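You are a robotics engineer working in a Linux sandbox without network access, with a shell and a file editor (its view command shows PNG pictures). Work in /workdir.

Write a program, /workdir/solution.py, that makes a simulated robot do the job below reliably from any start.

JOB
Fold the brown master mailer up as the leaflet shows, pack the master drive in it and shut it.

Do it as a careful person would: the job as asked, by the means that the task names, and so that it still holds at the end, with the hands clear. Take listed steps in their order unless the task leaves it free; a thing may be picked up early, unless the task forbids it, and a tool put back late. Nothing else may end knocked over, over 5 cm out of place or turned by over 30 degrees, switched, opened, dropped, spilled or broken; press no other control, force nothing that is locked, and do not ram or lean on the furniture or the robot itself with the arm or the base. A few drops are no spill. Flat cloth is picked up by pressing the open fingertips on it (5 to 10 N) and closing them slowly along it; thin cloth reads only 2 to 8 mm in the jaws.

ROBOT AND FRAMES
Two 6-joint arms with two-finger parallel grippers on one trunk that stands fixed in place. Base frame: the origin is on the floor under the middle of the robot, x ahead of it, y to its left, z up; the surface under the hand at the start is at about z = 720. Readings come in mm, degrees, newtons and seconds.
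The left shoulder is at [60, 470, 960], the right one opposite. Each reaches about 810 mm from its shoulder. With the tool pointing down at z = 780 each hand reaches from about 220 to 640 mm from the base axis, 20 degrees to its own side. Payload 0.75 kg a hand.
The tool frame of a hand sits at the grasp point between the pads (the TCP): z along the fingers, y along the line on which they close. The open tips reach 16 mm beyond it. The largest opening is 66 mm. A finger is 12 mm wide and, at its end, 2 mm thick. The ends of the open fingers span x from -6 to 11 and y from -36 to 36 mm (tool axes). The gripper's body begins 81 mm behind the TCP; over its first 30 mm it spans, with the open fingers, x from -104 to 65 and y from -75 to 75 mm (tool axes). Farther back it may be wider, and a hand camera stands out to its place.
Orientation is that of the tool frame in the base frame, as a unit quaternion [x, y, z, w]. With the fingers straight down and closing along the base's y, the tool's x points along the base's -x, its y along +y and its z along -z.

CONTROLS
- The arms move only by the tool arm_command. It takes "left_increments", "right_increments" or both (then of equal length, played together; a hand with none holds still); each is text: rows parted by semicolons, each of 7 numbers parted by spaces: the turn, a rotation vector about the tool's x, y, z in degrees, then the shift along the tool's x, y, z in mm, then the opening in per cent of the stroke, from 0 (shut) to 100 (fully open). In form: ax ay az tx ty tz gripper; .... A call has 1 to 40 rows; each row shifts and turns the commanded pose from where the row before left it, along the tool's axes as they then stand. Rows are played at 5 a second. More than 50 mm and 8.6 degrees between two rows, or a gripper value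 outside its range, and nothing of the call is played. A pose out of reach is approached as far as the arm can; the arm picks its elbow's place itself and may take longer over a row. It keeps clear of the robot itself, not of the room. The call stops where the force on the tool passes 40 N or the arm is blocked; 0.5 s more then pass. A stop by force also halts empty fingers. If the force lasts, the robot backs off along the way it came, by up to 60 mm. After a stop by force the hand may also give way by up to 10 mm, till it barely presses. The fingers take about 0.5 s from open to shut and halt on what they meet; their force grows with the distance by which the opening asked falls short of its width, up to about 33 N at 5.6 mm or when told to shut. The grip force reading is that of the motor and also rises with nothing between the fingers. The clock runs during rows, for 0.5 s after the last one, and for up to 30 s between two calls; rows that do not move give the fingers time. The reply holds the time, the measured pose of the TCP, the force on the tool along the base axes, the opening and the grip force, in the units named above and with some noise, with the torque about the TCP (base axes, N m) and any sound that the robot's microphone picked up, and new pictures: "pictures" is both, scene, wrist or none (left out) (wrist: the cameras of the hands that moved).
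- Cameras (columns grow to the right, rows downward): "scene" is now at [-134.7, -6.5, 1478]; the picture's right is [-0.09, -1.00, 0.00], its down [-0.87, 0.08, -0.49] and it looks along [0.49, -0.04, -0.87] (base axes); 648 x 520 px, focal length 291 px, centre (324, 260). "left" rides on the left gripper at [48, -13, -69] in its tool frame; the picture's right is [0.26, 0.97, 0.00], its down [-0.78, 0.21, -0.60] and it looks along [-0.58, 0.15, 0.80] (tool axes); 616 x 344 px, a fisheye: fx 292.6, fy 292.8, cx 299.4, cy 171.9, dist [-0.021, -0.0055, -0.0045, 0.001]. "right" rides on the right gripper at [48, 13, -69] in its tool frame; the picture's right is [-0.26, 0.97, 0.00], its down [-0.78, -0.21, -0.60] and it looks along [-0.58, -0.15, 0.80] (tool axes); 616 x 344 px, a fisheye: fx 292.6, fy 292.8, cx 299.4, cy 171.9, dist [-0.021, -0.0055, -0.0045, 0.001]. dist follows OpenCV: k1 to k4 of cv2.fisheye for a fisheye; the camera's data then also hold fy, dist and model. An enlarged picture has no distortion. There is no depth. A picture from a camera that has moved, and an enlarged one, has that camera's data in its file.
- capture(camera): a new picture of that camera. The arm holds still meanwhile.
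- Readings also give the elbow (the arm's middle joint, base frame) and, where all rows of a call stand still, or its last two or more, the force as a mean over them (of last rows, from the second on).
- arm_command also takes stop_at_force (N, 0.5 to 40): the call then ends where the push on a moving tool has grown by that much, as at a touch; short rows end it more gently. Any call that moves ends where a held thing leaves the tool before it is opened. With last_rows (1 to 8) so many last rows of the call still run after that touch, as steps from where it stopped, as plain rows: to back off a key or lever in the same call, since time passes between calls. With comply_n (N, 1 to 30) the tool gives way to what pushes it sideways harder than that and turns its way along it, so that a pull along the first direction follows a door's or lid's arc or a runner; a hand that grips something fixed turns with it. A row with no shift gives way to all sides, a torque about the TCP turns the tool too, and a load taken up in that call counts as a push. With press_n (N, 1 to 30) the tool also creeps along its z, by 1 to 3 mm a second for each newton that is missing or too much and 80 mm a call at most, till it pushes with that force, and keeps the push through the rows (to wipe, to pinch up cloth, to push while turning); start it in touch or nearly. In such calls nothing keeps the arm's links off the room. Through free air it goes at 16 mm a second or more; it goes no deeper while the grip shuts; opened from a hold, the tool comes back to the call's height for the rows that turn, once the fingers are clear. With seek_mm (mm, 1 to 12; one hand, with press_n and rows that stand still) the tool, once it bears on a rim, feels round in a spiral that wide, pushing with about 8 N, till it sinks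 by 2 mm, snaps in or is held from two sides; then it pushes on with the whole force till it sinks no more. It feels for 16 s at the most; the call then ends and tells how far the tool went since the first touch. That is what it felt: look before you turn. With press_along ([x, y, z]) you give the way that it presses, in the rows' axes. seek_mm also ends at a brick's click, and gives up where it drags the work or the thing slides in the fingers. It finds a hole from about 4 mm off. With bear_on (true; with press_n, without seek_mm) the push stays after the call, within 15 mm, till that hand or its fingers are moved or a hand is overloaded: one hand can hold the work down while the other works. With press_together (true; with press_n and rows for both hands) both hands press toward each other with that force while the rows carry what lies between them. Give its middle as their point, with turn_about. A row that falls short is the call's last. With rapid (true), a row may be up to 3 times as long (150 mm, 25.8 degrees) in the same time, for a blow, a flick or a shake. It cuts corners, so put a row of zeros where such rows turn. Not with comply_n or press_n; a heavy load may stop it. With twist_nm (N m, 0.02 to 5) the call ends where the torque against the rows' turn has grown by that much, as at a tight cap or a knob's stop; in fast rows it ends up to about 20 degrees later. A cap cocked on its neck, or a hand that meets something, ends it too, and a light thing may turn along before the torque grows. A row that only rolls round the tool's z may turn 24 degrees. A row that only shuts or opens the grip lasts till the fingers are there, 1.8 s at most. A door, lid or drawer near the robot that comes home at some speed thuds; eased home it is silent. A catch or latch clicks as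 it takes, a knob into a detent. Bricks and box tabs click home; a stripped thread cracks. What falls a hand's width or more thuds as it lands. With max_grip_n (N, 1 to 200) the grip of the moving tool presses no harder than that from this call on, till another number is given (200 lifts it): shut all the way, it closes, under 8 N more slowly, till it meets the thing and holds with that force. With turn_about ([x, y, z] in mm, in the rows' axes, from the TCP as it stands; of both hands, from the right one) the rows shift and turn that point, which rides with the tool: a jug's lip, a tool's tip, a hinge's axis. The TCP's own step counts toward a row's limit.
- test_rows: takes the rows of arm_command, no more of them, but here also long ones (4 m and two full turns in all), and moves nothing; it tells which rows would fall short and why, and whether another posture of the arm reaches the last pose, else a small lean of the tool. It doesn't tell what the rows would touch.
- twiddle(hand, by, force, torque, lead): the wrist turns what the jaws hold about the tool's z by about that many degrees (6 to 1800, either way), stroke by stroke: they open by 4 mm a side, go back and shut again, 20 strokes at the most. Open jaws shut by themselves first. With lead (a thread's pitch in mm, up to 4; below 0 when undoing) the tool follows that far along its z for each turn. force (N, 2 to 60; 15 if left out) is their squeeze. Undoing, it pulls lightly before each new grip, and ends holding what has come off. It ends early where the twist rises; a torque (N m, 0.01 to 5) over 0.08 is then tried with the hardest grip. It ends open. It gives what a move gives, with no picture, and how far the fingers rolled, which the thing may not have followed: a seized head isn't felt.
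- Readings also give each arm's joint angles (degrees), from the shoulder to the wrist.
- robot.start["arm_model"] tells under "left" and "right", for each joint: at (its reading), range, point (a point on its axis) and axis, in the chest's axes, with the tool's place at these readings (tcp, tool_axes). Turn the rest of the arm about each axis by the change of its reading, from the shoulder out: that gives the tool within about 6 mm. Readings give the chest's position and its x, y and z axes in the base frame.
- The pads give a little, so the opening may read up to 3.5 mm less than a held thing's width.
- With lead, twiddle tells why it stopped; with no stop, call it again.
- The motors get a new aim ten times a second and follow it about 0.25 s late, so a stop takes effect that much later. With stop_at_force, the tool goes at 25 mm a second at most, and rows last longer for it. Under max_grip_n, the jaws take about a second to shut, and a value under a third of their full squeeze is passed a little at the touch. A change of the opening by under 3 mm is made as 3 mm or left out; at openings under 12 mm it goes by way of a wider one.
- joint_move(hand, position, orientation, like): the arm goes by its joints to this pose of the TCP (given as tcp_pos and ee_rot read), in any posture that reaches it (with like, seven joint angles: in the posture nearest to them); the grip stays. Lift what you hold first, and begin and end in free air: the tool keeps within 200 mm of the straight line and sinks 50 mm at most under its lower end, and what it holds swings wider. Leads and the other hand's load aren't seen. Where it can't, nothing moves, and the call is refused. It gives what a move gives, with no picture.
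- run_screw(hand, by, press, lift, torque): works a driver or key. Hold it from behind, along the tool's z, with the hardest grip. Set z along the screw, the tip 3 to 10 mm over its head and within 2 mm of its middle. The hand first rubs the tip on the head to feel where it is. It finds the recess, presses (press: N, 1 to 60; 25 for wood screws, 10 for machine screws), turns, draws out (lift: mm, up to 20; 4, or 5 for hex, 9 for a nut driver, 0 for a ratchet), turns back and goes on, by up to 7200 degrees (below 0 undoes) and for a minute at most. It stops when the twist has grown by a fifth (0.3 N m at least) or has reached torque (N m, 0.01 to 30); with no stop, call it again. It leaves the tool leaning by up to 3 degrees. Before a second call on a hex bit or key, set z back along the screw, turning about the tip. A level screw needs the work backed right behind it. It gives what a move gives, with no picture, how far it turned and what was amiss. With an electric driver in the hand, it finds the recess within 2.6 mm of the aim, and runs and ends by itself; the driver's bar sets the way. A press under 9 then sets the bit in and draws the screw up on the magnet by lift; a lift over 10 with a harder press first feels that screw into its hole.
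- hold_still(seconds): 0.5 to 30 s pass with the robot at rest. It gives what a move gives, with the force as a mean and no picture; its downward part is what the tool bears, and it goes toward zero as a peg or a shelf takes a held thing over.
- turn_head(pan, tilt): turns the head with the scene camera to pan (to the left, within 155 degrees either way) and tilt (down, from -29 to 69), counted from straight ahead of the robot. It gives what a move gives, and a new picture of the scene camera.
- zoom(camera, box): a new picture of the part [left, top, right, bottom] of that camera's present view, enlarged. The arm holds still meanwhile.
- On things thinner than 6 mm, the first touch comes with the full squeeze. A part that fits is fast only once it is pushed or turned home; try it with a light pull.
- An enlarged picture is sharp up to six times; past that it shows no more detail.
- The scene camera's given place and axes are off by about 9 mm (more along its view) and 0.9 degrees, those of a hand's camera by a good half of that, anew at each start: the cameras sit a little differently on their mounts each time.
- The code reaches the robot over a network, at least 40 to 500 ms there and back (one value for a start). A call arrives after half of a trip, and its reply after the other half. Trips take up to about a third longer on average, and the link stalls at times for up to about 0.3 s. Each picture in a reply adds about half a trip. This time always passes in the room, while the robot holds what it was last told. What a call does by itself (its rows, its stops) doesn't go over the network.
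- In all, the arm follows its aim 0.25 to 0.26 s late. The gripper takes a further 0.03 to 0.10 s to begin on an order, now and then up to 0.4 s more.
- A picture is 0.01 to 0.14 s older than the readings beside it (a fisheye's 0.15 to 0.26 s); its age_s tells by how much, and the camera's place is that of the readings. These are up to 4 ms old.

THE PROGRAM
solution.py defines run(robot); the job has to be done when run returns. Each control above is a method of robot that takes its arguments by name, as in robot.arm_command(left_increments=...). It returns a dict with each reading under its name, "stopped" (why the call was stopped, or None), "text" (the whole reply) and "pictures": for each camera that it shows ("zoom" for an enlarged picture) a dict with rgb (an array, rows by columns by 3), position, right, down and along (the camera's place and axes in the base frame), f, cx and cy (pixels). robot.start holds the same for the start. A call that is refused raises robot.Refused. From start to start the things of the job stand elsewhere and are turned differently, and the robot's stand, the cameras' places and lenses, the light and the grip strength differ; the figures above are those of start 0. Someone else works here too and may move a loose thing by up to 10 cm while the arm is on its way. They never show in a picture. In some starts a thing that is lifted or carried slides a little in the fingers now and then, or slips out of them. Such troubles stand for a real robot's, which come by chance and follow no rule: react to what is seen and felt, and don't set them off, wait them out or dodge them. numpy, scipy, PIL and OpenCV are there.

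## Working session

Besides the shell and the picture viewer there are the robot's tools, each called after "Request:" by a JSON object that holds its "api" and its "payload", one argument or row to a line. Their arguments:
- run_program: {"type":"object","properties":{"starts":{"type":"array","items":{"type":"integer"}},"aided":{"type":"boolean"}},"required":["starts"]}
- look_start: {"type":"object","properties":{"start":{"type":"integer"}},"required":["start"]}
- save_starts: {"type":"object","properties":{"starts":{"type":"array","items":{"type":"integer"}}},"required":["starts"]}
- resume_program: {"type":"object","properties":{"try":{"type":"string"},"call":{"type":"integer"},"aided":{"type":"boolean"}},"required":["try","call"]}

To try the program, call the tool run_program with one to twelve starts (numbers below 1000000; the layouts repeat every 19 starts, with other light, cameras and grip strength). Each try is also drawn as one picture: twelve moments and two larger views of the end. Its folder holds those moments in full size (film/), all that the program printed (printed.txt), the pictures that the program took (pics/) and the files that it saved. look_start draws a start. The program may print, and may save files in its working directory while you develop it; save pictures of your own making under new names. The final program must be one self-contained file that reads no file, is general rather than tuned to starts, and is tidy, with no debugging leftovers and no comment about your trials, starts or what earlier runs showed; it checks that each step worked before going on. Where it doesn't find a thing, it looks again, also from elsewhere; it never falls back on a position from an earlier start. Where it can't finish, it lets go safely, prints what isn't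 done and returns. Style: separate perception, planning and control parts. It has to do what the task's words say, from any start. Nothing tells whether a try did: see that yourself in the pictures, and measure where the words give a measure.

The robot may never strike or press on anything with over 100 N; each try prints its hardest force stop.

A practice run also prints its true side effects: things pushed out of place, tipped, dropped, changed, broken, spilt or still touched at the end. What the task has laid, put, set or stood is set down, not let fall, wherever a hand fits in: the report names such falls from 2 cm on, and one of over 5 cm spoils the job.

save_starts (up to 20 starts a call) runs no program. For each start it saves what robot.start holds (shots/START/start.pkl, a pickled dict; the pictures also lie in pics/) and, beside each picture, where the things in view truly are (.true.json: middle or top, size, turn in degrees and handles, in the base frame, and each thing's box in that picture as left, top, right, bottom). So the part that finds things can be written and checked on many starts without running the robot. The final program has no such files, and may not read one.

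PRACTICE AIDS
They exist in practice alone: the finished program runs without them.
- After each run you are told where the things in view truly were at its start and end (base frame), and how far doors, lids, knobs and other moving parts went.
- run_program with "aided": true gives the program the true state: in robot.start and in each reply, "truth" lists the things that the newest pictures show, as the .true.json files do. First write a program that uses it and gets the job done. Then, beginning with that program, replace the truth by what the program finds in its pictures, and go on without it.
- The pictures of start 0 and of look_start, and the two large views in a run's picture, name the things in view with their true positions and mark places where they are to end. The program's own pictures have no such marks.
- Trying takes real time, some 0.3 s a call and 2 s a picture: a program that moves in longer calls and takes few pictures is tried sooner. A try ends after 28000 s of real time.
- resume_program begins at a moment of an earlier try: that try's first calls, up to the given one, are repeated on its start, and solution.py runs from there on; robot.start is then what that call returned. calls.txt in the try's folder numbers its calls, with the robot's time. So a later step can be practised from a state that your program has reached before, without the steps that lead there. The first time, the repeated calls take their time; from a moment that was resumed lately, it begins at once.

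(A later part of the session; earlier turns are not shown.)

```bash
cd /workdir; cat src/d_see.py
```

```text
# ======================================================================
# Perception: fitting the models to pictures of the scene camera
# ======================================================================


def ramp(value, low, high):
    return np.clip((value - low) / (high - low), 0, 1)


def sample(image, pixels):
    return map_coordinates(image, [pixels[..., 1], pixels[..., 0]], order=1)


def painted(shape, solids_in_pixels):
    mask = np.zeros(shape, np.uint8)
    for corners in solids_in_pixels:
        cv2.fillConvexPoly(mask, cv2.convexHull(np.round(corners * 16).astype(np.int32)), 1, shift=4)
    return mask


class View:
    """A picture. `mount` corrects the camera's given pose, and `screens` are solids that hide the work."""

    def __init__(self, picture, mount, screens=()):
        self.given = frame(np.column_stack([picture[k] for k in ("right", "down", "along")]), picture["position"])
        self.pose = self.given @ mount
        self.focal, self.centre = picture["f"], np.array([picture["cx"], picture["cy"]]) - 0.5
        rgb = cv2.GaussianBlur(picture["rgb"].astype(np.float32), (0, 0), 0.8)
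        red, green, blue = np.log(rgb + 6).transpose(2, 0, 1)
        self.light, self.warmth, self.redness = rgb.max(axis=2), red - blue, red - green
        hidden = painted(self.light.shape, map(self.project, screens))
        self.open = 1 - cv2.dilate(hidden, np.ones((int(self.focal / 100) + 1,) * 2, np.uint8))

    def project(self, points):
        seen = apply(np.linalg.inv(self.pose), points)
        return seen[..., :2] / seen[..., 2:] * self.focal + self.centre

    def rays(self, pixels):
        """A far point on the line of sight of each pixel."""
        return apply(self.pose, 1000 * np.column_stack([(pixels - self.centre) / self.focal, np.ones(len(pixels))]))

    def scale(self, point):
        """Pixels per mm at a point."""
        return self.focal / ((point - self.pose[:3, 3]) @ self.pose[:3, 2])

    def from_above(self, image, corner, shape, step, z=TABLE_Z):
        """The image laid onto a level plane; rows run along x and columns along y."""
        grid = np.stack(np.mgrid[:shape[0], :shape[1]], axis=-1) * step + corner
        pixels = self.project(np.dstack([grid, np.full(shape, z)])).astype(np.float32)
        return cv2.remap(image.astype(np.float32), pixels[..., 0], pixels[..., 1], cv2.INTER_LINEAR)

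    def onto_plane(self, points, z=TABLE_Z):
        """Where the lines of sight through points meet a level plane."""
        eye = self.pose[:3, 3]
        return (eye + (points - eye) * (z - eye[2]) / (points[..., 2:] - eye[2]))[..., :2]


class Palette:
    """Colours are told apart relative to the mat's, which shows the light and the camera's cast.

    Evidence for a thing is an image with 1 on it, -1 beside it and 0 where that cannot be told.
    """

    def __init__(self, view):
        light, warmth, redness = (view.from_above(image, (260, -250), (75, 150), 4).ravel()
                                  for image in (view.light, view.warmth, view.redness))
        lit = light > 0.5 * np.percentile(light, 75)
        mat = lit & (redness < np.percentile(redness[lit], 20) + 0.08)
        self.light, self.warmth, self.redness = (np.median(v[mat]) for v in (light, warmth, redness))

    def shares(self, view):
        """How surely each pixel is lit, shows the mat, is at least as warm as card, and is more vivid than card."""
        light, warmth, redness = view.light / self.light, view.warmth - self.warmth, view.redness - self.redness
        lit = ramp(light, 0.2, 0.42)
        warm = np.minimum(ramp(redness, 0.1, 0.26), ramp(warmth - 0.36 * (1 - lit), 0.12, 0.36))
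        vivid = ramp(redness - 0.3 * (1 - ramp(light, 0.3, 0.8)), 0.42, 0.58)
        return lit, 1 - ramp(redness, 0.05, 0.15), warm, vivid

    def card(self, view):
        lit, mat, warm, vivid = self.shares(view)
        return (warm * (1 - vivid) - (1 - warm) * np.maximum(lit, mat)) * view.open

    def drive(self, view):
        """The orange case; its black and white label counts neither way."""
        _, mat, warm, vivid = self.shares(view)
        yellow = ramp(view.warmth - view.redness - (self.warmth - self.redness), 0.05, 0.25)
        return (vivid * yellow - mat - warm * (1 - vivid)) * view.open


def outline_samples(view, solids, spacing=5):
    """Samples along the silhouette of convex solids: weights on their corners, and outward normals."""
    pixels = [view.project(corners) for corners in solids]
    mask, flat = painted(view.light.shape, pixels), np.vstack(pixels)
    weights, normals, first = [], [], 0
    for corners in pixels:
        hull = first + cv2.convexHull(corners.astype(np.float32), returnPoints=False).ravel()
        for a, b in zip(hull, np.roll(hull, -1)):
            along = flat[b] - flat[a]
            for part in np.arange(spacing / 2, np.linalg.norm(along), spacing) / np.linalg.norm(along):
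                weights.append(np.zeros(len(flat)))
                weights[-1][[a, b]] = 1 - part, part
                normals.append(unit((along[1], -along[0])))
        first += len(corners)
    weights, normals = np.array(weights), np.array(normals)
    spots = weights @ flat
    free = sum(sample(mask.astype(float), spots + away * normals) for away in (2.5, 5)) < 0.5
    free &= ((spots > 3) & (spots < np.array(mask.shape[::-1]) - 4)).all(axis=1)
    return weights[free], normals[free]


def find_steps(evidence, spots, normals, reach, margin):
    """Along each normal, where the evidence turns from inside to outside, and whether that is clear."""
    offsets = np.arange(-reach - margin, reach + margin + 0.1, 0.5)
    profiles = sample(evidence, spots[:, None] + offsets[:, None] * normals[:, None])
    size = int(2 * margin)
    sums = np.cumsum(profiles + 0.15 * (1 - np.abs(profiles)), axis=1)
    inside, outside = sums[:, size:-size] - sums[:, :-2 * size], sums[:, size:-size] - sums[:, 2 * size:]
    best = (inside + outside - 0.02 * np.abs(offsets[size:-size])).argmax(axis=1)
    rows = np.arange(len(spots))
    return offsets[size + best] + 0.25, (inside[rows, best] > 0.35 * size) & (outside[rows, best] > 0.5 * size)


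def solve(misses, x, spread, tolerance):
    """Robust least squares for an x that is expected near 0."""
    for _ in range(4):
        miss = misses(x)
        slopes = np.column_stack([(misses(x + 0.01 * step) - miss) / 0.01 for step in np.diag(spread)])
        weighted = slopes.T / (1 + (miss / tolerance) ** 2)
        x = x - np.linalg.solve(weighted @ slopes + np.eye(len(x)), weighted @ miss + x / spread) * spread
    return x


def fit_outline(view, evidence, build, spread, reaches, margin=5):
    """Fit build(x), a list of convex solids, to the edges in the evidence; x starts at 0 and has a known spread.

    Gives x, and the share of the visible outline that is found where it is then expected.
    """
    x, spread = np.zeros(len(spread)), np.array(spread, float)
    scale = view.scale(build(x)[0][0])
    for reach in reaches:
        weights, normals = outline_samples(view, build(x))
        spots = weights @ view.project(np.vstack(build(x)))
        visible = sample(view.open, spots) > 0
        offsets, clear = find_steps(evidence, spots, normals, reach * scale, margin * scale)
        weights, normals, found = weights[clear], normals[clear], (spots + offsets[:, None] * normals)[clear]

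        def misses(x):
            return ((weights @ view.project(np.vstack(build(x))) - found) * normals).sum(axis=1) / scale

        x = solve(misses, x, spread, max(1, reach / 3))
    return x, (np.abs(misses(x)) < 2.5).sum() / max(20, visible.sum())


def search(view, evidence, solids, pose, reach, turns, step=4):
    """The place and turn, near a pose on the table, at which solids in that pose's frame cover the evidence best."""
    shadows = [[view.onto_plane(apply(pose @ turn(UP, angle), corners)) for corners in solids] for angle in turns]
    points = np.vstack([np.vstack(shadow) for shadow in shadows])
    corner, shape = points.min(axis=0) - 16, tuple((np.ptp(points, axis=0) + 32).astype(int) // step)
    slack = int(reach / step)
    ground = view.from_above(evidence, corner - slack * step, tuple(np.add(shape, 2 * slack)), step)
    best = (-np.inf, pose)
    for angle, shadow in zip(turns, shadows):
        inside = painted(shape, [(spots - corner)[:, ::-1] / step for spots in shadow])
        template = 2.0 * inside - cv2.dilate(inside, np.ones((7, 7), np.uint8))
        scores = cv2.matchTemplate(ground, template.astype(np.float32), cv2.TM_CCORR) / np.abs(template).sum()
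        by = (np.array(np.unravel_index(scores.argmax(), scores.shape)) - slack) * step
        if scores.max() > best[0]:
            best = scores.max(), shift(*by, 0) @ pose @ turn(UP, angle)
    return best


def coverage(view, evidence, solids):
    """The evidence that solids cover, in square mm."""
    return (evidence * painted(evidence.shape, map(view.project, solids))).sum() / view.scale(solids[0][0]) ** 2


def nudged(pose, x):
    return pose @ shift(x[0], x[1], 0) @ turn(UP, x[2])


def find_fingers(view, tool, reach):
    """Look for the dark tips of an open hand, near where `tool` puts them.

    For each that shows: a point in the tool frame, its pixel, and a weight for misses in pixels.
    """
    solids, scale = hand_solids(STROKE), view.scale(tool[:3, 3])
    weights, normals = outline_samples(view, [apply(tool, part) for part in solids], 2)
    points, light = weights @ np.vstack(solids), np.log(view.light + 8)
    shifts = block(*[steps(-reach * scale, reach * scale, reach / 24)] * 2, [0])[:, :2]
    found = []
    for finger in (0, 1):
        tip = (weights[:, 8 * finger:8 * finger + 8].sum(axis=1) > 0.5) & (points[:, 2] > -14)
        firmness = normals[tip].T @ normals[tip]
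        if (points[tip, 2] > 10).sum() < 6 or np.linalg.eigvalsh(firmness)[0] < 3:
            continue
        spots, outward = view.project(apply(tool, points[tip])) + shifts[:, None], 1.5 * scale * normals[tip]
        contrast = sample(light, spots + outward) - sample(light, spots - outward)
        scores = np.clip(contrast, -0.2, 0.5).mean(axis=1)
        if scores.max() > 0.4:
            best = (scores + 0.1 * contrast.mean(axis=1)).argmax()
            point = points[tip].mean(axis=0)
            found.append((point, view.project(apply(tool, point)) + shifts[best],
                          np.linalg.cholesky(3 * firmness / tip.sum()).T / scale))
    return found


class Calibration:
    """Finds the joints' offsets, and what is left of the camera's error, from sights of the fingers and touches."""

    SPREAD = np.array([1, 1, 1, 1.5, 1.5, 4] * 2 + [8, 8, 0.8, 3])

    def __init__(self, arms, camera):
        self.arms, self.camera = arms, camera
        self.x = np.zeros(len(self.SPREAD))
        self.sights, self.touches = [], []

    @staticmethod
    def offsets(x, side):
        return x[:6] if side == LEFT else x[6:12]

    def camera_move(self, x):
        return shift(*(x[15] * self.camera[:3, 2] + (x[12], x[13], 0))) @ turn(UP, x[14], BENCH[:3, 3])

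    def tool(self, x, side, q):
        return self.arms[side].chain(q + self.offsets(x, side))[0]

    def tool_as_seen(self, x, side, q):
        return inverse(self.camera_move(x)) @ self.tool(x, side, q)

    def fit(self, reach):
        """Gives the fewest fingertips of one hand that agree with the result."""
        found = [(side, q, view, *finger) for side, q, view in self.sights
                 for finger in find_fingers(view, self.tool_as_seen(self.x, side, q), reach)]
        tips = np.vstack(hand_solids(0)[:2])

        def sight_misses(x):
            return np.reshape([weight @ (view.project(apply(self.tool_as_seen(x, side, q), point)) - pixel)
                               for side, q, view, point, pixel, weight in found], (-1, 2))

        def misses(x):
            heights = [apply(self.tool(x, side, q), tips)[:, 2].min() - z for side, q, z in self.touches]
            return np.r_[sight_misses(x).ravel(), heights]

        for tolerance in (reach / 2, reach / 5, 2):
            self.x = solve(misses, self.x, self.SPREAD, tolerance)
        agreeing = [sight[0] for sight, miss in zip(found, sight_misses(self.x)) if np.linalg.norm(miss) < 3]
        return min(map(agreeing.count, HAND))


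class Eyes:
    """Keeps the mailer's pose and crease angles up to date, and finds the drive."""

    def __init__(self, robot, screens):
        self.robot, self.screens = robot, screens
        self.mount = np.eye(4)
        self.whole = self.palette = self.pose = None
        self.clutter = []
        self.angles = {name: 0.0 for name in PANELS if name != "base"}

    def turn_head(self, pan, tilt):
        self.whole = self.robot.turn_head(pan=pan, tilt=tilt)["pictures"]["scene"]

    @property
    def camera(self):
        return View(self.whole, self.mount)

    def move_camera(self, move):
        given = self.camera.given
        self.mount = np.linalg.inv(given) @ move @ given @ self.mount

    def picture(self, points, border):
        """An enlarged picture that holds these points, with a border round them."""
        camera = self.camera
        size, pixels = np.array(camera.light.shape[::-1]), camera.project(np.atleast_2d(points))
        wanted = np.ptp(pixels, axis=0) + 2 * border * camera.scale(np.atleast_2d(points)[0])
        half = min((wanted / size).max(), 1) * size / 2
        middle = np.clip((pixels.min(axis=0) + pixels.max(axis=0)) / 2, half, size - half)
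        reply = self.robot.zoom(camera="scene", box=np.r_[middle - half, middle + half].round().astype(int).tolist())
        return View(reply["pictures"]["zoom"], self.mount, [PLATFORM, *self.clutter, *self.screens()])

    def overview(self):
        return self.picture(BENCH[:3, 3], 380)

    def survey(self):
        """Find the flat blank. As it lies on the table, it also shows the camera's height and tilt."""
        view = self.overview()
        self.palette = Palette(view)
        flat = mailer_solids(np.eye(4), {})
        score, pose = search(view, self.palette.card(view), flat, shift(-50, 80, 0) @ BENCH, 260, range(-90, 91, 5))
        require(score > 0.3, "the flat mailer is not in sight")
        middle = apply(pose, (0, 70, 0))
        view = self.picture(middle, 210)
        evidence = self.palette.card(view)
        pose = search(view, evidence, flat, pose, 20, range(-4, 5, 2))[1]

        def moved(x):
            return shift(*(middle + x[:3])) @ frame(spin(x[3:])) @ shift(*-middle) @ pose

        x, share = fit_outline(view, evidence, lambda x: mailer_solids(moved(x), {}),
                               [10, 10, 12, 0.7, 0.7, 2], (10, 6, 4, 3))
        require(share > 0.5, "the flat mailer is not clearly seen")
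        camera = view.pose[:3, 3]
        level = frame(spin(-x[3:] * (1, 1, 0)))
        level[:3, 3] = camera - apply(level, camera)
        level = shift(0, 0, TABLE_Z - apply(level @ moved(x), (0, 70, 0))[2]) @ level
        self.move_camera(level)
        self.pose = on_table(*(level @ moved(x))[:2, 3], yaw_of(moved(x)))

    def note_clutter(self):
        """Screen off whatever else has the card's colour, such as the leaflet's drawings."""
        view = self.overview()
        blank = painted(view.light.shape, map(view.project, mailer_solids(self.pose, self.angles)))
        brown = (self.palette.card(view) > 0) & (cv2.dilate(blank, np.ones((15, 15), np.uint8)) == 0)
        brown = cv2.morphologyEx(brown.astype(np.uint8), cv2.MORPH_OPEN, np.ones((5, 5), np.uint8))
        for contour in cv2.findContours(brown, cv2.RETR_EXTERNAL, cv2.CHAIN_APPROX_SIMPLE)[0]:
            self.clutter.append(view.rays(cv2.convexHull(contour)[:, 0]))

    def look(self, expected=None):
        """Find the mailer again. `expected` names the creases that were just worked, and their likely angles."""
        expected = expected or {}
        angles = {**self.angles, **expected}
        pose, angles, share = self.track(self.pose, angles, expected)
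        if share < 0.45:
            view = self.overview()
            solids = mailer_solids(np.eye(4), {**self.angles, **expected})
            guess = search(view, self.palette.card(view), solids, self.pose, 160, range(-60, 61, 5))[1]
            pose, angles, share = self.track(guess, {**self.angles, **expected}, expected)
        require(share > 0.35, "the mailer is not clearly seen")
        self.pose, self.angles = pose, angles

    def track(self, pose, angles, worked):
        view = self.picture(np.vstack(mailer_solids(pose, angles) + mailer_solids(pose, self.angles)), 45)
        evidence = self.palette.card(view)
        pose = search(view, evidence, mailer_solids(np.eye(4), angles), pose, 32, range(-9, 10, 3))[1]

        def done_by(part):
            return {name: old + (angles[name] - old) * part for name, old in self.angles.items()}

        part = max(steps(0, 1.2, 0.1) if worked else [1],
                   key=lambda p: coverage(view, evidence, mailer_solids(pose, done_by(p))) - 150 * abs(p - 1))
        guess = done_by(part)
        loose = {("outer", LEFT): 1.5, ("outer", RIGHT): 1.5, "back": 5, "lid": 5} if guess["back"] > 10 else {}
        loose.update({name: 6 for name in worked})

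        def bent(x):
            return {**guess, **{name: guess[name] + by for name, by in zip(loose, x[3:])}}

        x, share = fit_outline(view, evidence, lambda x: mailer_solids(nudged(pose, x), bent(x)),
                               [6, 6, 3, *loose.values()], (10, 6, 3))
        return nudged(pose, x), bent(x), share

    def drive_near(self, guess, height=0.0):
        """The drive's pose if it lies near a guess, at that height above the table."""
        view = self.picture(guess[:3, 3], 130)
        evidence, solid = self.palette.drive(view), DRIVE + height * UP
        pose = search(view, evidence, [solid], guess, 40, range(-30, 31, 6), 2)[1]
        x, share = fit_outline(view, evidence, lambda x: [apply(nudged(pose, x), solid)], [4, 4, 5], (6, 3), 3)
        return nudged(pose, x) if share > 0.4 else None

    def find_drive(self):
        view = self.overview()
        guess = search(view, self.palette.drive(view), [DRIVE], shift(0, -80, 0) @ BENCH, 340, range(0, 180, 10))[1]
        pose = self.drive_near(guess)
        require(pose is not None, "the drive is not in sight")
        return pose
```

```bash
cd /workdir; cat dev/harness.py dev/mk.sh dev/mc.py dev/lo.py dev/dbg.py; cat /tmp/d4.py /tmp/e1.py /tmp/pl.py; ls runs | tail -30
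```

```text
# ---- development harness: logging, truth-based eyes, record/resume ----
import sys, pickle, time, glob
np.set_printoptions(precision=1,suppress=True,linewidth=220)
_TN={'front':'front wall','back':'back wall','lid':'lid','tuck':'tuck flap','front ear':'front ear','back ear':'back ear','outer':'outer wall','top':'wall top','inner':'inner wall','wing':'lid wing'}
_AB={'front':'F','back':'B','lid':'lid','tuck':'tuck','front ear':'fe','back ear':'be','outer':'o','top':'t','inner':'i','wing':'w'}
def _tn(n): return 'brown master mailer '+(_TN[n] if isinstance(n,str) else HAND[n[1]]+' '+_TN[n[0]])
def ab(n): return _AB[n] if isinstance(n,str) else HAND[n[1]][0]+_AB[n[0]]
def true_angles(r):
    T={x['name']:x for x in r.get('truth',[])}
    return {n:T[_tn(n)]['now'] for n in PANELS if n!='base' and _tn(n) in T}
def true_drive(r):
    for x in r.get('truth',[]):
        if x['name']=='master drive': return x
def true_pose(r,known={}):
    T={x['name']:x for x in r.get('truth',[])}; A={**known,**true_angles(r)}; P=[];Q=[]; b=T.get('brown master mailer')
    if b: P.append((0,0)); Q.append(b['centre'][:2])
    for n,(par,p,_,_) in PANELS.items():
        if par is None or _tn(n) not in T or n[0]=='wing': continue
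        q=par; ok=True
        while q!='base': ok&=q in A; q=PANELS[q][0]
        if ok: P.append(panel_point(par,A,p[0],{'back ear':83.5,'front ear':-83.5}.get(n[0],p[1]),MID)[:2]); Q.append(T[_tn(n)]['pivot'][:2])
    if len(P)<2 and not b: return None
    P=np.array(P,float);Q=np.array(Q,float); p=P-P.mean(0); q=Q-Q.mean(0); y=np.radians(b['yaw']) if b else 0; w=3e3 if b else 0
    yaw=np.degrees(np.arctan2((p[:,0]*q[:,1]-p[:,1]*q[:,0]).sum()+w*np.sin(y),(p*q).sum()+w*np.cos(y)))
    return on_table(*(Q.mean(0)-turn((0,0,1),yaw)[:2,:2]@P.mean(0)),yaw)
OUT=[]; FINE=False; ECHO=False; T00=time.time(); RESUME=None
def say(*a):
    OUT.append(' '.join(str(x) for x in a))
    if ECHO: print(OUT[-1])
    else: open('out.txt','w').write('\n'.join(OUT)+'\n')
class Rec:
    def __init__(s,robot):
        s._r=robot; s.Refused=robot.Refused; s._old=[]; s.rig=None; s.A={}; s.shown={}; s.P=None; s.ptxt=''
        if RESUME and not ECHO: s._old=pickle.load(open(glob.glob('/workdir/runs/'+RESUME[0]+'*/rec.pkl')[0],'rb'))[:RESUME[1]+1]
        s.start=s._old[0][2] if s._old else robot.start; s._log=[('start',{},s.start)]
    def note(s,i,name,kw,r):
        f=sys._getframe(2)
        while f.f_code.co_name in ('go','swing','together','play','wait','look','picture','<lambda>','_look','track'): f=f.f_back
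        s.A.update(true_angles(r)); P=true_pose(r,s.A); s.P=s.P if P is None else P; t='%d %.0f %s'%(i,r.get('time',0),f.f_code.co_name if name=='arm_command' else name[:4])
        if s.P is not None:
            b=[x for x in r.get('truth',[]) if x['name']=='brown master mailer']
            p=' (%.0f %.0f %.0f%s)'%(s.P[0,3],s.P[1,3],yaw_of(s.P),' t%g'%b[0]['tilt'] if b and b[0]['tilt'] else '')
            if p!=s.ptxt: t+=p; s.ptxt=p
        for n,a in s.A.items():
            if abs(a-s.shown.get(n,0))>=1.5: t+=' %s=%.0f'%(ab(n),a); s.shown[n]=a
        for sd,h in HAND.items():
            if s.rig and h+'_increments' in kw:
                arm=s.rig.arms[sd]; M=arm.model.chain(arm.joints(r))[0]; I=inverse(s.rig.work if s.P is None else s.P); v=lambda x:' '.join(('%.1f' if FINE else '%.0f')%(a+1e-9) for a in x).replace('-0 ','0 ')
                t+=' |%s %s e %s F %s o%.0f'%(h[0],v(apply(I@M,arm.way.contact)),v(I[:3,:3]@(apply(M,arm.way.contact)-arm.way.tip)),v(-I[:3,:3]@r[h+'_wrist_force']),r[h+'_opening'])
        x=' '.join(l for l in r.get('text','').split('\n') if not l.startswith(('left_','right_','chest','head','time','left joints allow','right joints allow','stops so far','taken')))
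        if name!='zoom': say(t,'' if 'of its own' in x else x[:200])
    def __getattr__(s,name):
        def f(**kw):
            i=len(s._log)
            if i<len(s._old):
                assert s._old[i][0]==name,(i,name,s._old[i][0]); r=s._old[i][2]
                if s._old[i][1]!=kw: say('!! differs',i)
            else:
                try: r=getattr(s._r,name)(**kw)
                except s.Refused as e: r=dict(refused=str(e))
            s._log.append((name,kw,r))
            if 'refused' in r: say('REFUSED',r['refused']); raise s.Refused(r['refused'])
            s.note(i,name,kw,r); return r
        return f

_print=print
def print(*a):
    if ECHO: _print(*a)
    else: say('##',*a); _print(*a)
LOOKS=[]
_Eyes=Eyes
class Eyes(_Eyes):
    def track(s,pose,angles,worked):
        R=s.robot; t=time.process_time(); before=dict(s.angles); out=_Eyes.track(s,pose,angles,worked); p,A,share=out
        LOOKS.append(dict(i=len(R._log)-1,pose=pose,before=before,angles=angles,worked=worked,out=out,mount=s.mount,screens=s.screens(),P=R.P,A=dict(R.A),pal=vars(s.palette),clutter=list(s.clutter)))
        if R.P is not None:
            d=inverse(R.P)@p
            say('   see %d sh %.2f d(%.1f %.1f %.1f)'%(len(R._log)-1,share,d[0,3],d[1,3],yaw_of(d)),' '.join('%s %.0f/%.0f'%(ab(n),A[n],R.A.get(n,0)) for n in A if n in worked or (n in('back','lid') and abs(A[n]-R.A.get(n,0))>3)),'%.1fs'%(time.process_time()-t))
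        else: say('   see %d sh %.2f (%.0f %.0f %.0f)'%(len(R._log)-1,share,p[0,3],p[1,3],yaw_of(p)),' '.join('%s %.0f'%(ab(n),A[n]) for n in A if n in worked or n in('back','lid')))
        return out
    def drive_near(s,guess,height=0.):
        p=_Eyes.drive_near(s,guess,height); d=true_drive(s.robot._log[-1][2])
        say('   drive',None if p is None else '%.1f %.1f %.0f'%(p[0,3],p[1,3],wrap(yaw_of(p),180)),d and (d['centre'],wrap(d['yaw'],180),d['tilt'])); return p
_Cal=Calibration
class Calibration(_Cal):
    def fit(s,reach):
        t=time.process_time(); n=_Cal.fit(s,reach); tips=np.vstack(hand_solids(0)[:2])
        say('   cal',n,s.x,np.array([apply(s.tool(s.x,sd,q),tips)[:,2].min()-z for sd,q,z in s.touches]),'%.1fs'%(time.process_time()-t)); return n
class TruthEyes:
    def __init__(s,robot,screens): s.R=robot; s.pose=None; s.angles={n:0. for n in PANELS if n!='base'}
    def look(s,expected=None): s.R.capture(camera='scene'); s.angles.update(s.R.A); s.pose=s.R.P
    def find_drive(s): d=true_drive(s.R.capture(camera='scene')); return on_table(*d['centre'][:2],d['yaw'])
    def drive_near(s,guess,height=0): return s.find_drive()
_Job=Job
class Job(_Job):
    def __init__(s,robot): _Job.__init__(s,robot); robot.rig=s.rig; globals()['J']=s
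    def steps(s): return _Job.steps(s)[FIRST:LAST]
FIRST=0; LAST=None
_run=run
def run(robot):
    R=Rec(robot)
    try: _run(R)
    except Exception:
        import traceback; say(traceback.format_exc()); raise
    finally:
        if not ECHO: pickle.dump(R._log,open('rec.pkl','wb')); pickle.dump(LOOKS,open('looks.pkl','wb'))
#!/bin/bash
# mk.sh ["extra code"] [try call]
cd /workdir
{ cat src/[a-g]_*.py dev/harness.py; echo "$1"
[ -n "$2" ] && echo "RESUME=('$2',$3)"; } > solution.py
python3 -m py_compile solution.py
# kinematic dry run of the whole job with margins
exec(open('/workdir/dev/dbg.py').read())
import json,collections
st=pickle.load(open('/workdir/shots/12/start.pkl','rb'))
M=collections.defaultdict(list)
class Bot:
    start=st; Refused=KeyError
def caller():
    f=sys._getframe(2)
    while f.f_code.co_name in ('go','swing','together','play','hold','unhold','<lambda>','slide'): f=f.f_back
    return '%s:%d'%(f.f_code.co_name,f.f_lineno)
def plat(pose,gap):
    best=99
    for S in hand_solids(gap):
        P=apply(pose,S); P=np.vstack([P,*[(P[:,None]*t+P[None]*(1-t)).reshape(-1,3) for t in (.25,.5)]])
        d=np.stack([P[:,0]-178,P[:,2]-833],1); best=min(best,np.where((d<0).all(1),d.max(1),np.linalg.norm(np.maximum(d,0),axis=1)).min())
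    return best
class DRig(Rig):
    def play(s,paths):
        c=caller()
        for side,ps in paths.items():
            arm=s.arms[side]
            if arm.command is None: arm.command=arm.nominal.chain(arm.q)[0]
            for g,q in ps:
                dq=np.abs(q-arm.q).max(); arm.rows([(g,q)]); lo,hi=arm.model.limits.T
                qa=arm.nominal.solve(arm.command,q)[0]
                M[(s.step,c,HAND[side][0])].append((qa[2],np.minimum(qa-lo,hi-qa)[[0,1,3,4,5]].min(),abs(q[4]),dq,plat(arm.command,g.gap) if arm.command[0,3]<350 else 99,apply(g.tcp,np.vstack(hand_solids(g.gap)))[:,0].max()))
        return max(map(len,paths.values())),False
    def joints(s,side): return s.arms[side].q
    def opening(s,side): return 50 if sys._getframe(1).f_code.co_name in('carry_drive','take_drive') else 2
    def heard(s,x): return True
    def wait(s,t): pass
class DEyes:
    def __init__(s,pose,drive,rng): s.pose=pose; s.drive=drive; s.rng=rng; s.angles={n:0. for n in PANELS if n!='base'}; s.n=np.zeros(3)
    def look(s,e=None):
        s.angles.update({k:v+s.rng.uniform(-4,4) for k,v in (e or {}).items()})
        n=s.n*.7+s.rng.uniform(-1,1,3)*(3,3,1.5); s.pose=nudged(s.pose,n-s.n); s.n=n
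        if s.angles['back']>60 and -30<s.angles['lid']<20: s.angles['lid']=s.rng.uniform(-13,0)
    def find_drive(s): return s.drive
    def drive_near(s,g,h=0): return s.drive
class _C: touches=[]
def dry(n,seed,first=1,last=None,setup=None):
    rng=np.random.default_rng(seed)
    T={t['name']:t for t in json.load(open('/workdir/shots/%d/pics/000_scene.true.json'%n))['things']}
    b,d=T['brown master mailer'],T['master drive']; J=Job(Bot); J.rig=DRig(Bot); sh=rng.normal(0,4,2)
    J.eyes=DEyes(on_table(*(b['centre'][:2]+sh),b['yaw']),on_table(*(d['centre'][:2]+sh),d['yaw']),rng); J.calibration=_C; J.calibrate=J.look
    for a in J.rig.arms.values(): a.correct(rng.normal(0,1,6)*(1.1,.4,.5,3.5,1.2,4.5))
    cd=J.carry_drive
    def carry(goal,*a): cd(goal,*a); J.eyes.drive=goal
    J.carry_drive=carry; J.rig.step=0; J.withdraw()
    if setup: setup(J,rng)
    for i,(name,step) in list(enumerate(J.steps()))[first:last]:
        J.rig.step=i
        try: step()
        except Trouble as e:
            import traceback; print(n,seed,name,e,[(f.name,f.lineno) for f in traceback.extract_tb(e.__traceback__)][1:-3]); J.grip=None; J.withdraw()
            if i==1: J.flat_place=J.eyes.pose=flat_place(J.eyes.pose)
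def report():
    for k,v in sorted(M.items(),key=lambda kv:kv[0][0]):
        v=np.array(v); lo=v.min(0); hi=v.max(0); t=''
        if lo[0]<28: t+=' elbow %.0f'%lo[0]
        if lo[1]<8: t+=' limit %.0f'%lo[1]
        if hi[3]>14: t+=' speed %.0f (pitch %.0f)'%(hi[3],lo[2])
        if lo[4]<8: t+=' platform %.0f'%lo[4]
        if hi[5]>590: t+=' far %.0f'%hi[5]
        if t: print(k,t,src.split('\n')[int(k[1].split(':')[1])-1].strip()[:70])
if __name__=='__main__': exec(sys.argv[1]); report()
# usage: python3 dev/lo.py "code"
import sys,glob
exec(open('/workdir/dev/rep.py').read())
for _f in sorted(glob.glob('/workdir/src/[d-g]_*.py'))+['/workdir/dev/harness.py']: exec(compile(open(_f).read(),_f,'exec'))
ECHO=True; Eyes=TruthEyes
class _C: touches=[]
def _gb(s):
    s.withdraw(); s.calibration=_C(); s.look()
Job.get_bearings=_gb; Job.calibrate=lambda s:s.look()
def job(*a,**k):
    global r
    r=Replica(*a,**k); J=Job(Rec(r)); J.get_bearings(); return J
def go(first,last,*a,**k):
    J=job(*a,**k); J.flat_place=flat_place(J.eyes.pose)
    for name,step in J.steps()[first:last]:
        print('==',name)
        if not attempt(J,name,step,Refused): break
TRAY={"front":90,"back":88,"lid":-6,**{(k,s):90 for k in ("front ear","back ear","outer","top","inner") for s in (-1,1)}}
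try: exec(sys.argv[1])
except Trouble as e: print('TROUBLE',e)
if len(sys.argv)>2: exec(sys.argv[2])
import sys,glob,pickle,numpy as np,cv2
src=''.join(open(f).read() for f in sorted(glob.glob('/workdir/src/[a-g]_*.py')))
exec(compile(src,'sol','exec'))
np.set_printoptions(precision=1,suppress=True,linewidth=220)
def load(run):
    d=sorted(glob.glob('/workdir/runs/'+run+'*'))[-1]
    return pickle.load(open(d+'/rec.pkl','rb')),pickle.load(open(d+'/looks.pkl','rb'))
def pal(L):
    p=Palette.__new__(Palette); p.__dict__.update(L['pal']); return p
def pic(rec,i): return rec[i][2]['pictures'].get('zoom') or rec[i][2]['pictures']['scene']
def draw(im,view,solids,col):
    for s in solids:
        h=cv2.convexHull(np.round(view.project(s)*16).astype(np.int32)); cv2.polylines(im,[h],True,col,1,cv2.LINE_AA,4)
def evim(e): return np.dstack([np.uint8((np.clip(e,-1,1)+1)*127)]*3)
def grid(ims,n,w=640,name='t'):
    out=[]; h=int(w*.803)
    for im in ims:
        s=min(w/im.shape[1],h/im.shape[0]); im=cv2.resize(im,None,fx=s,fy=s,interpolation=cv2.INTER_AREA if s<1 else cv2.INTER_CUBIC)
        o=np.zeros((h,w,3),np.uint8); o[:min(h,im.shape[0]),:min(w,im.shape[1])]=im[:h,:w]; out.append(o)
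    while len(out)%n: out.append(out[0]*0)
    cv2.imwrite('/workdir/pics/%s.png'%name,np.vstack([np.hstack(out[i:i+n]) for i in range(0,len(out),n)])[...,::-1])
def tdrive(r):
    for x in r.get('truth',[]):
        if x['name']=='master drive': return x
def showlook(rec,L,ev=None):
    p=pic(rec,L['i']); v=View(p,L['mount'],[PLATFORM,*L.get('clutter',[]),*L['screens']]); P=pal(L); e=P.card(v) if ev is None else ev(P,v)
    pose,A,share=L['out']; S=mailer_solids(pose,A); ee=evim(e); draw(ee,v,S,(0,120,255))
    w,n=outline_samples(v,S); sp=w@v.project(np.vstack(S)); sc=v.scale(S[0][0]); off,cl=find_steps(e,sp,n,3*sc,5*sc); vis=sample(v.open,sp)>0
    for s,o,c,vv in zip(sp,off,cl,vis):
        if vv: cv2.circle(ee,tuple(s.round().astype(int).tolist()),2,(0,255,0) if c and abs(o)<2.5*sc else (255,0,0),-1)
    im=p['rgb'].copy(); cv2.putText(im,'%d %.2f'%(L['i'],share),(5,20),0,.6,(255,255,0),2)
    return [im,ee]
class Off(Eyes):
    def __init__(s,rec,L,i=None): s.rec=rec; s.L=L; s.mount=L['mount']; s.palette=pal(L); s.angles=dict(L['before']); s.pose=L['pose']; s.i=i or L['i']; s.clutter=L.get('clutter',[]); s.extra=None
    def picture(s,*a): return View(pic(s.rec,s.i),s.mount,[PLATFORM,*s.clutter,*(s.L['screens'] if s.extra is None else s.extra)])
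def ab(n): return n[:2] if isinstance(n,str) else HAND[n[1]][0]+''.join(w[0] for w in n[0].split())
def hands(rec,i):
    while 'left_ee_rot' not in rec[i][2]: i-=1
    r=rec[i][2]; out=[]
    for sd in HAND: out+=Arm(sd,rec[0][2]).solids(r)
    return out
exec(open('/workdir/dev/dbg.py').read())
ims=[]
for a in sys.argv[1:]:
    run,i=a.split(':'); rec,looks=load(run); ims+=showlook(rec,[L for L in looks if L['i']==int(i)][0])
grid(ims,4,490,'u')
exec(open('/workdir/dev/dbg.py').read())
for run in sys.argv[1:]:
    rec,looks=load(run); E=Off(rec,looks[1],26); E.note_clutter(); cl=E.clutter; print(run,len(cl)); o=[]
    for L in looks:
        if L['out'][2]<0.27 or L['i']<90 or L['out'][2]>.8: continue
        E=Off(rec,L); E.clutter=cl; p,A,sh=E.track(L['pose'],L['angles'],L['worked']); d=inverse(L['P'])@p; d0=inverse(L['P'])@L['out'][0]
        o.append('%d %.2f>%.2f (%.1f %.1f %.1f)'%(L['i'],L['out'][2],sh,d[0,3],d[1,3],yaw_of(d))+' '.join(' %s %.0f/%.0f'%(ab(n),A[n],L['A'].get(n,0)) for n in A if n in L['worked'] or (n in('back','lid') and abs(A[n]-L['A'].get(n,0))>3)))
    print('\n'.join(o))
import pickle,json,time
for f in ('a_math','b_model','c_arm','d_see','e_plan','f_rig'): exec(open('/workdir/src/%s.py'%f).read())
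np.set_printoptions(precision=0,suppress=True,linewidth=200)
st=pickle.load(open('/workdir/shots/12/start.pkl','rb')); M={s:Arm(s,st).nominal for s in HAND}
for n in range(19):
    T={t['name']:t for t in json.load(open('/workdir/shots/%d/pics/000_scene.true.json'%n))['things']}
    b,d=T['brown master mailer'],T['master drive']; P=on_table(*b['centre'][:2],b['yaw']); D=on_table(*d['centre'][:2],d['yaw']); G=flat_place(P); t=time.time(); o='%d '%n
    try:
        if not is_aside(D,P,G):
            A=place_aside(P,G); pk,pl=plan_carry(M[RIGHT],D,A); o+='carry %s lean %.0f q5 %.0f %.0f'%(A[:2,3],np.degrees(np.arccos(-pk.pose[2,2])),M[RIGHT].posture(pk.tcp)[0][5],M[RIGHT].posture(pl.tcp)[0][5]); D=A
        pk,pl=plan_carry(M[RIGHT],D,on_table(364,30,-90)); o+=' | pack lean %.0f q5 %.0f %.0f'%(np.degrees(np.arccos(-pk.pose[2,2])),M[RIGHT].posture(pk.tcp)[0][5],M[RIGHT].posture(pl.tcp)[0][5])
        p=plan_drag(M,P,G); o+=' | '+' '.join('%s %.0f'%(apply(inverse(P),p[s][0].tip)[:2],np.degrees(np.arccos(-p[s][0].pose[2,2]))) for s in HAND)
    except Trouble as e: o+=' TROUBLE %s'%e
    print(o,'%.1fs'%(time.time()-t))
024_start12
025_start12
026_start12
027_start12
028_start12
029_start12
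030_start12
031_start12
032_start12
033_start12
034_start12
035_start12
036_start12
037_start12
038_start12
038_start14
038_start8
038_start9
039_start19
039_start20
039_start24
039_start28
039_start34
039_start36
040_start20
040_start24
040_start28
040_start34
040_start36
040_start40
```

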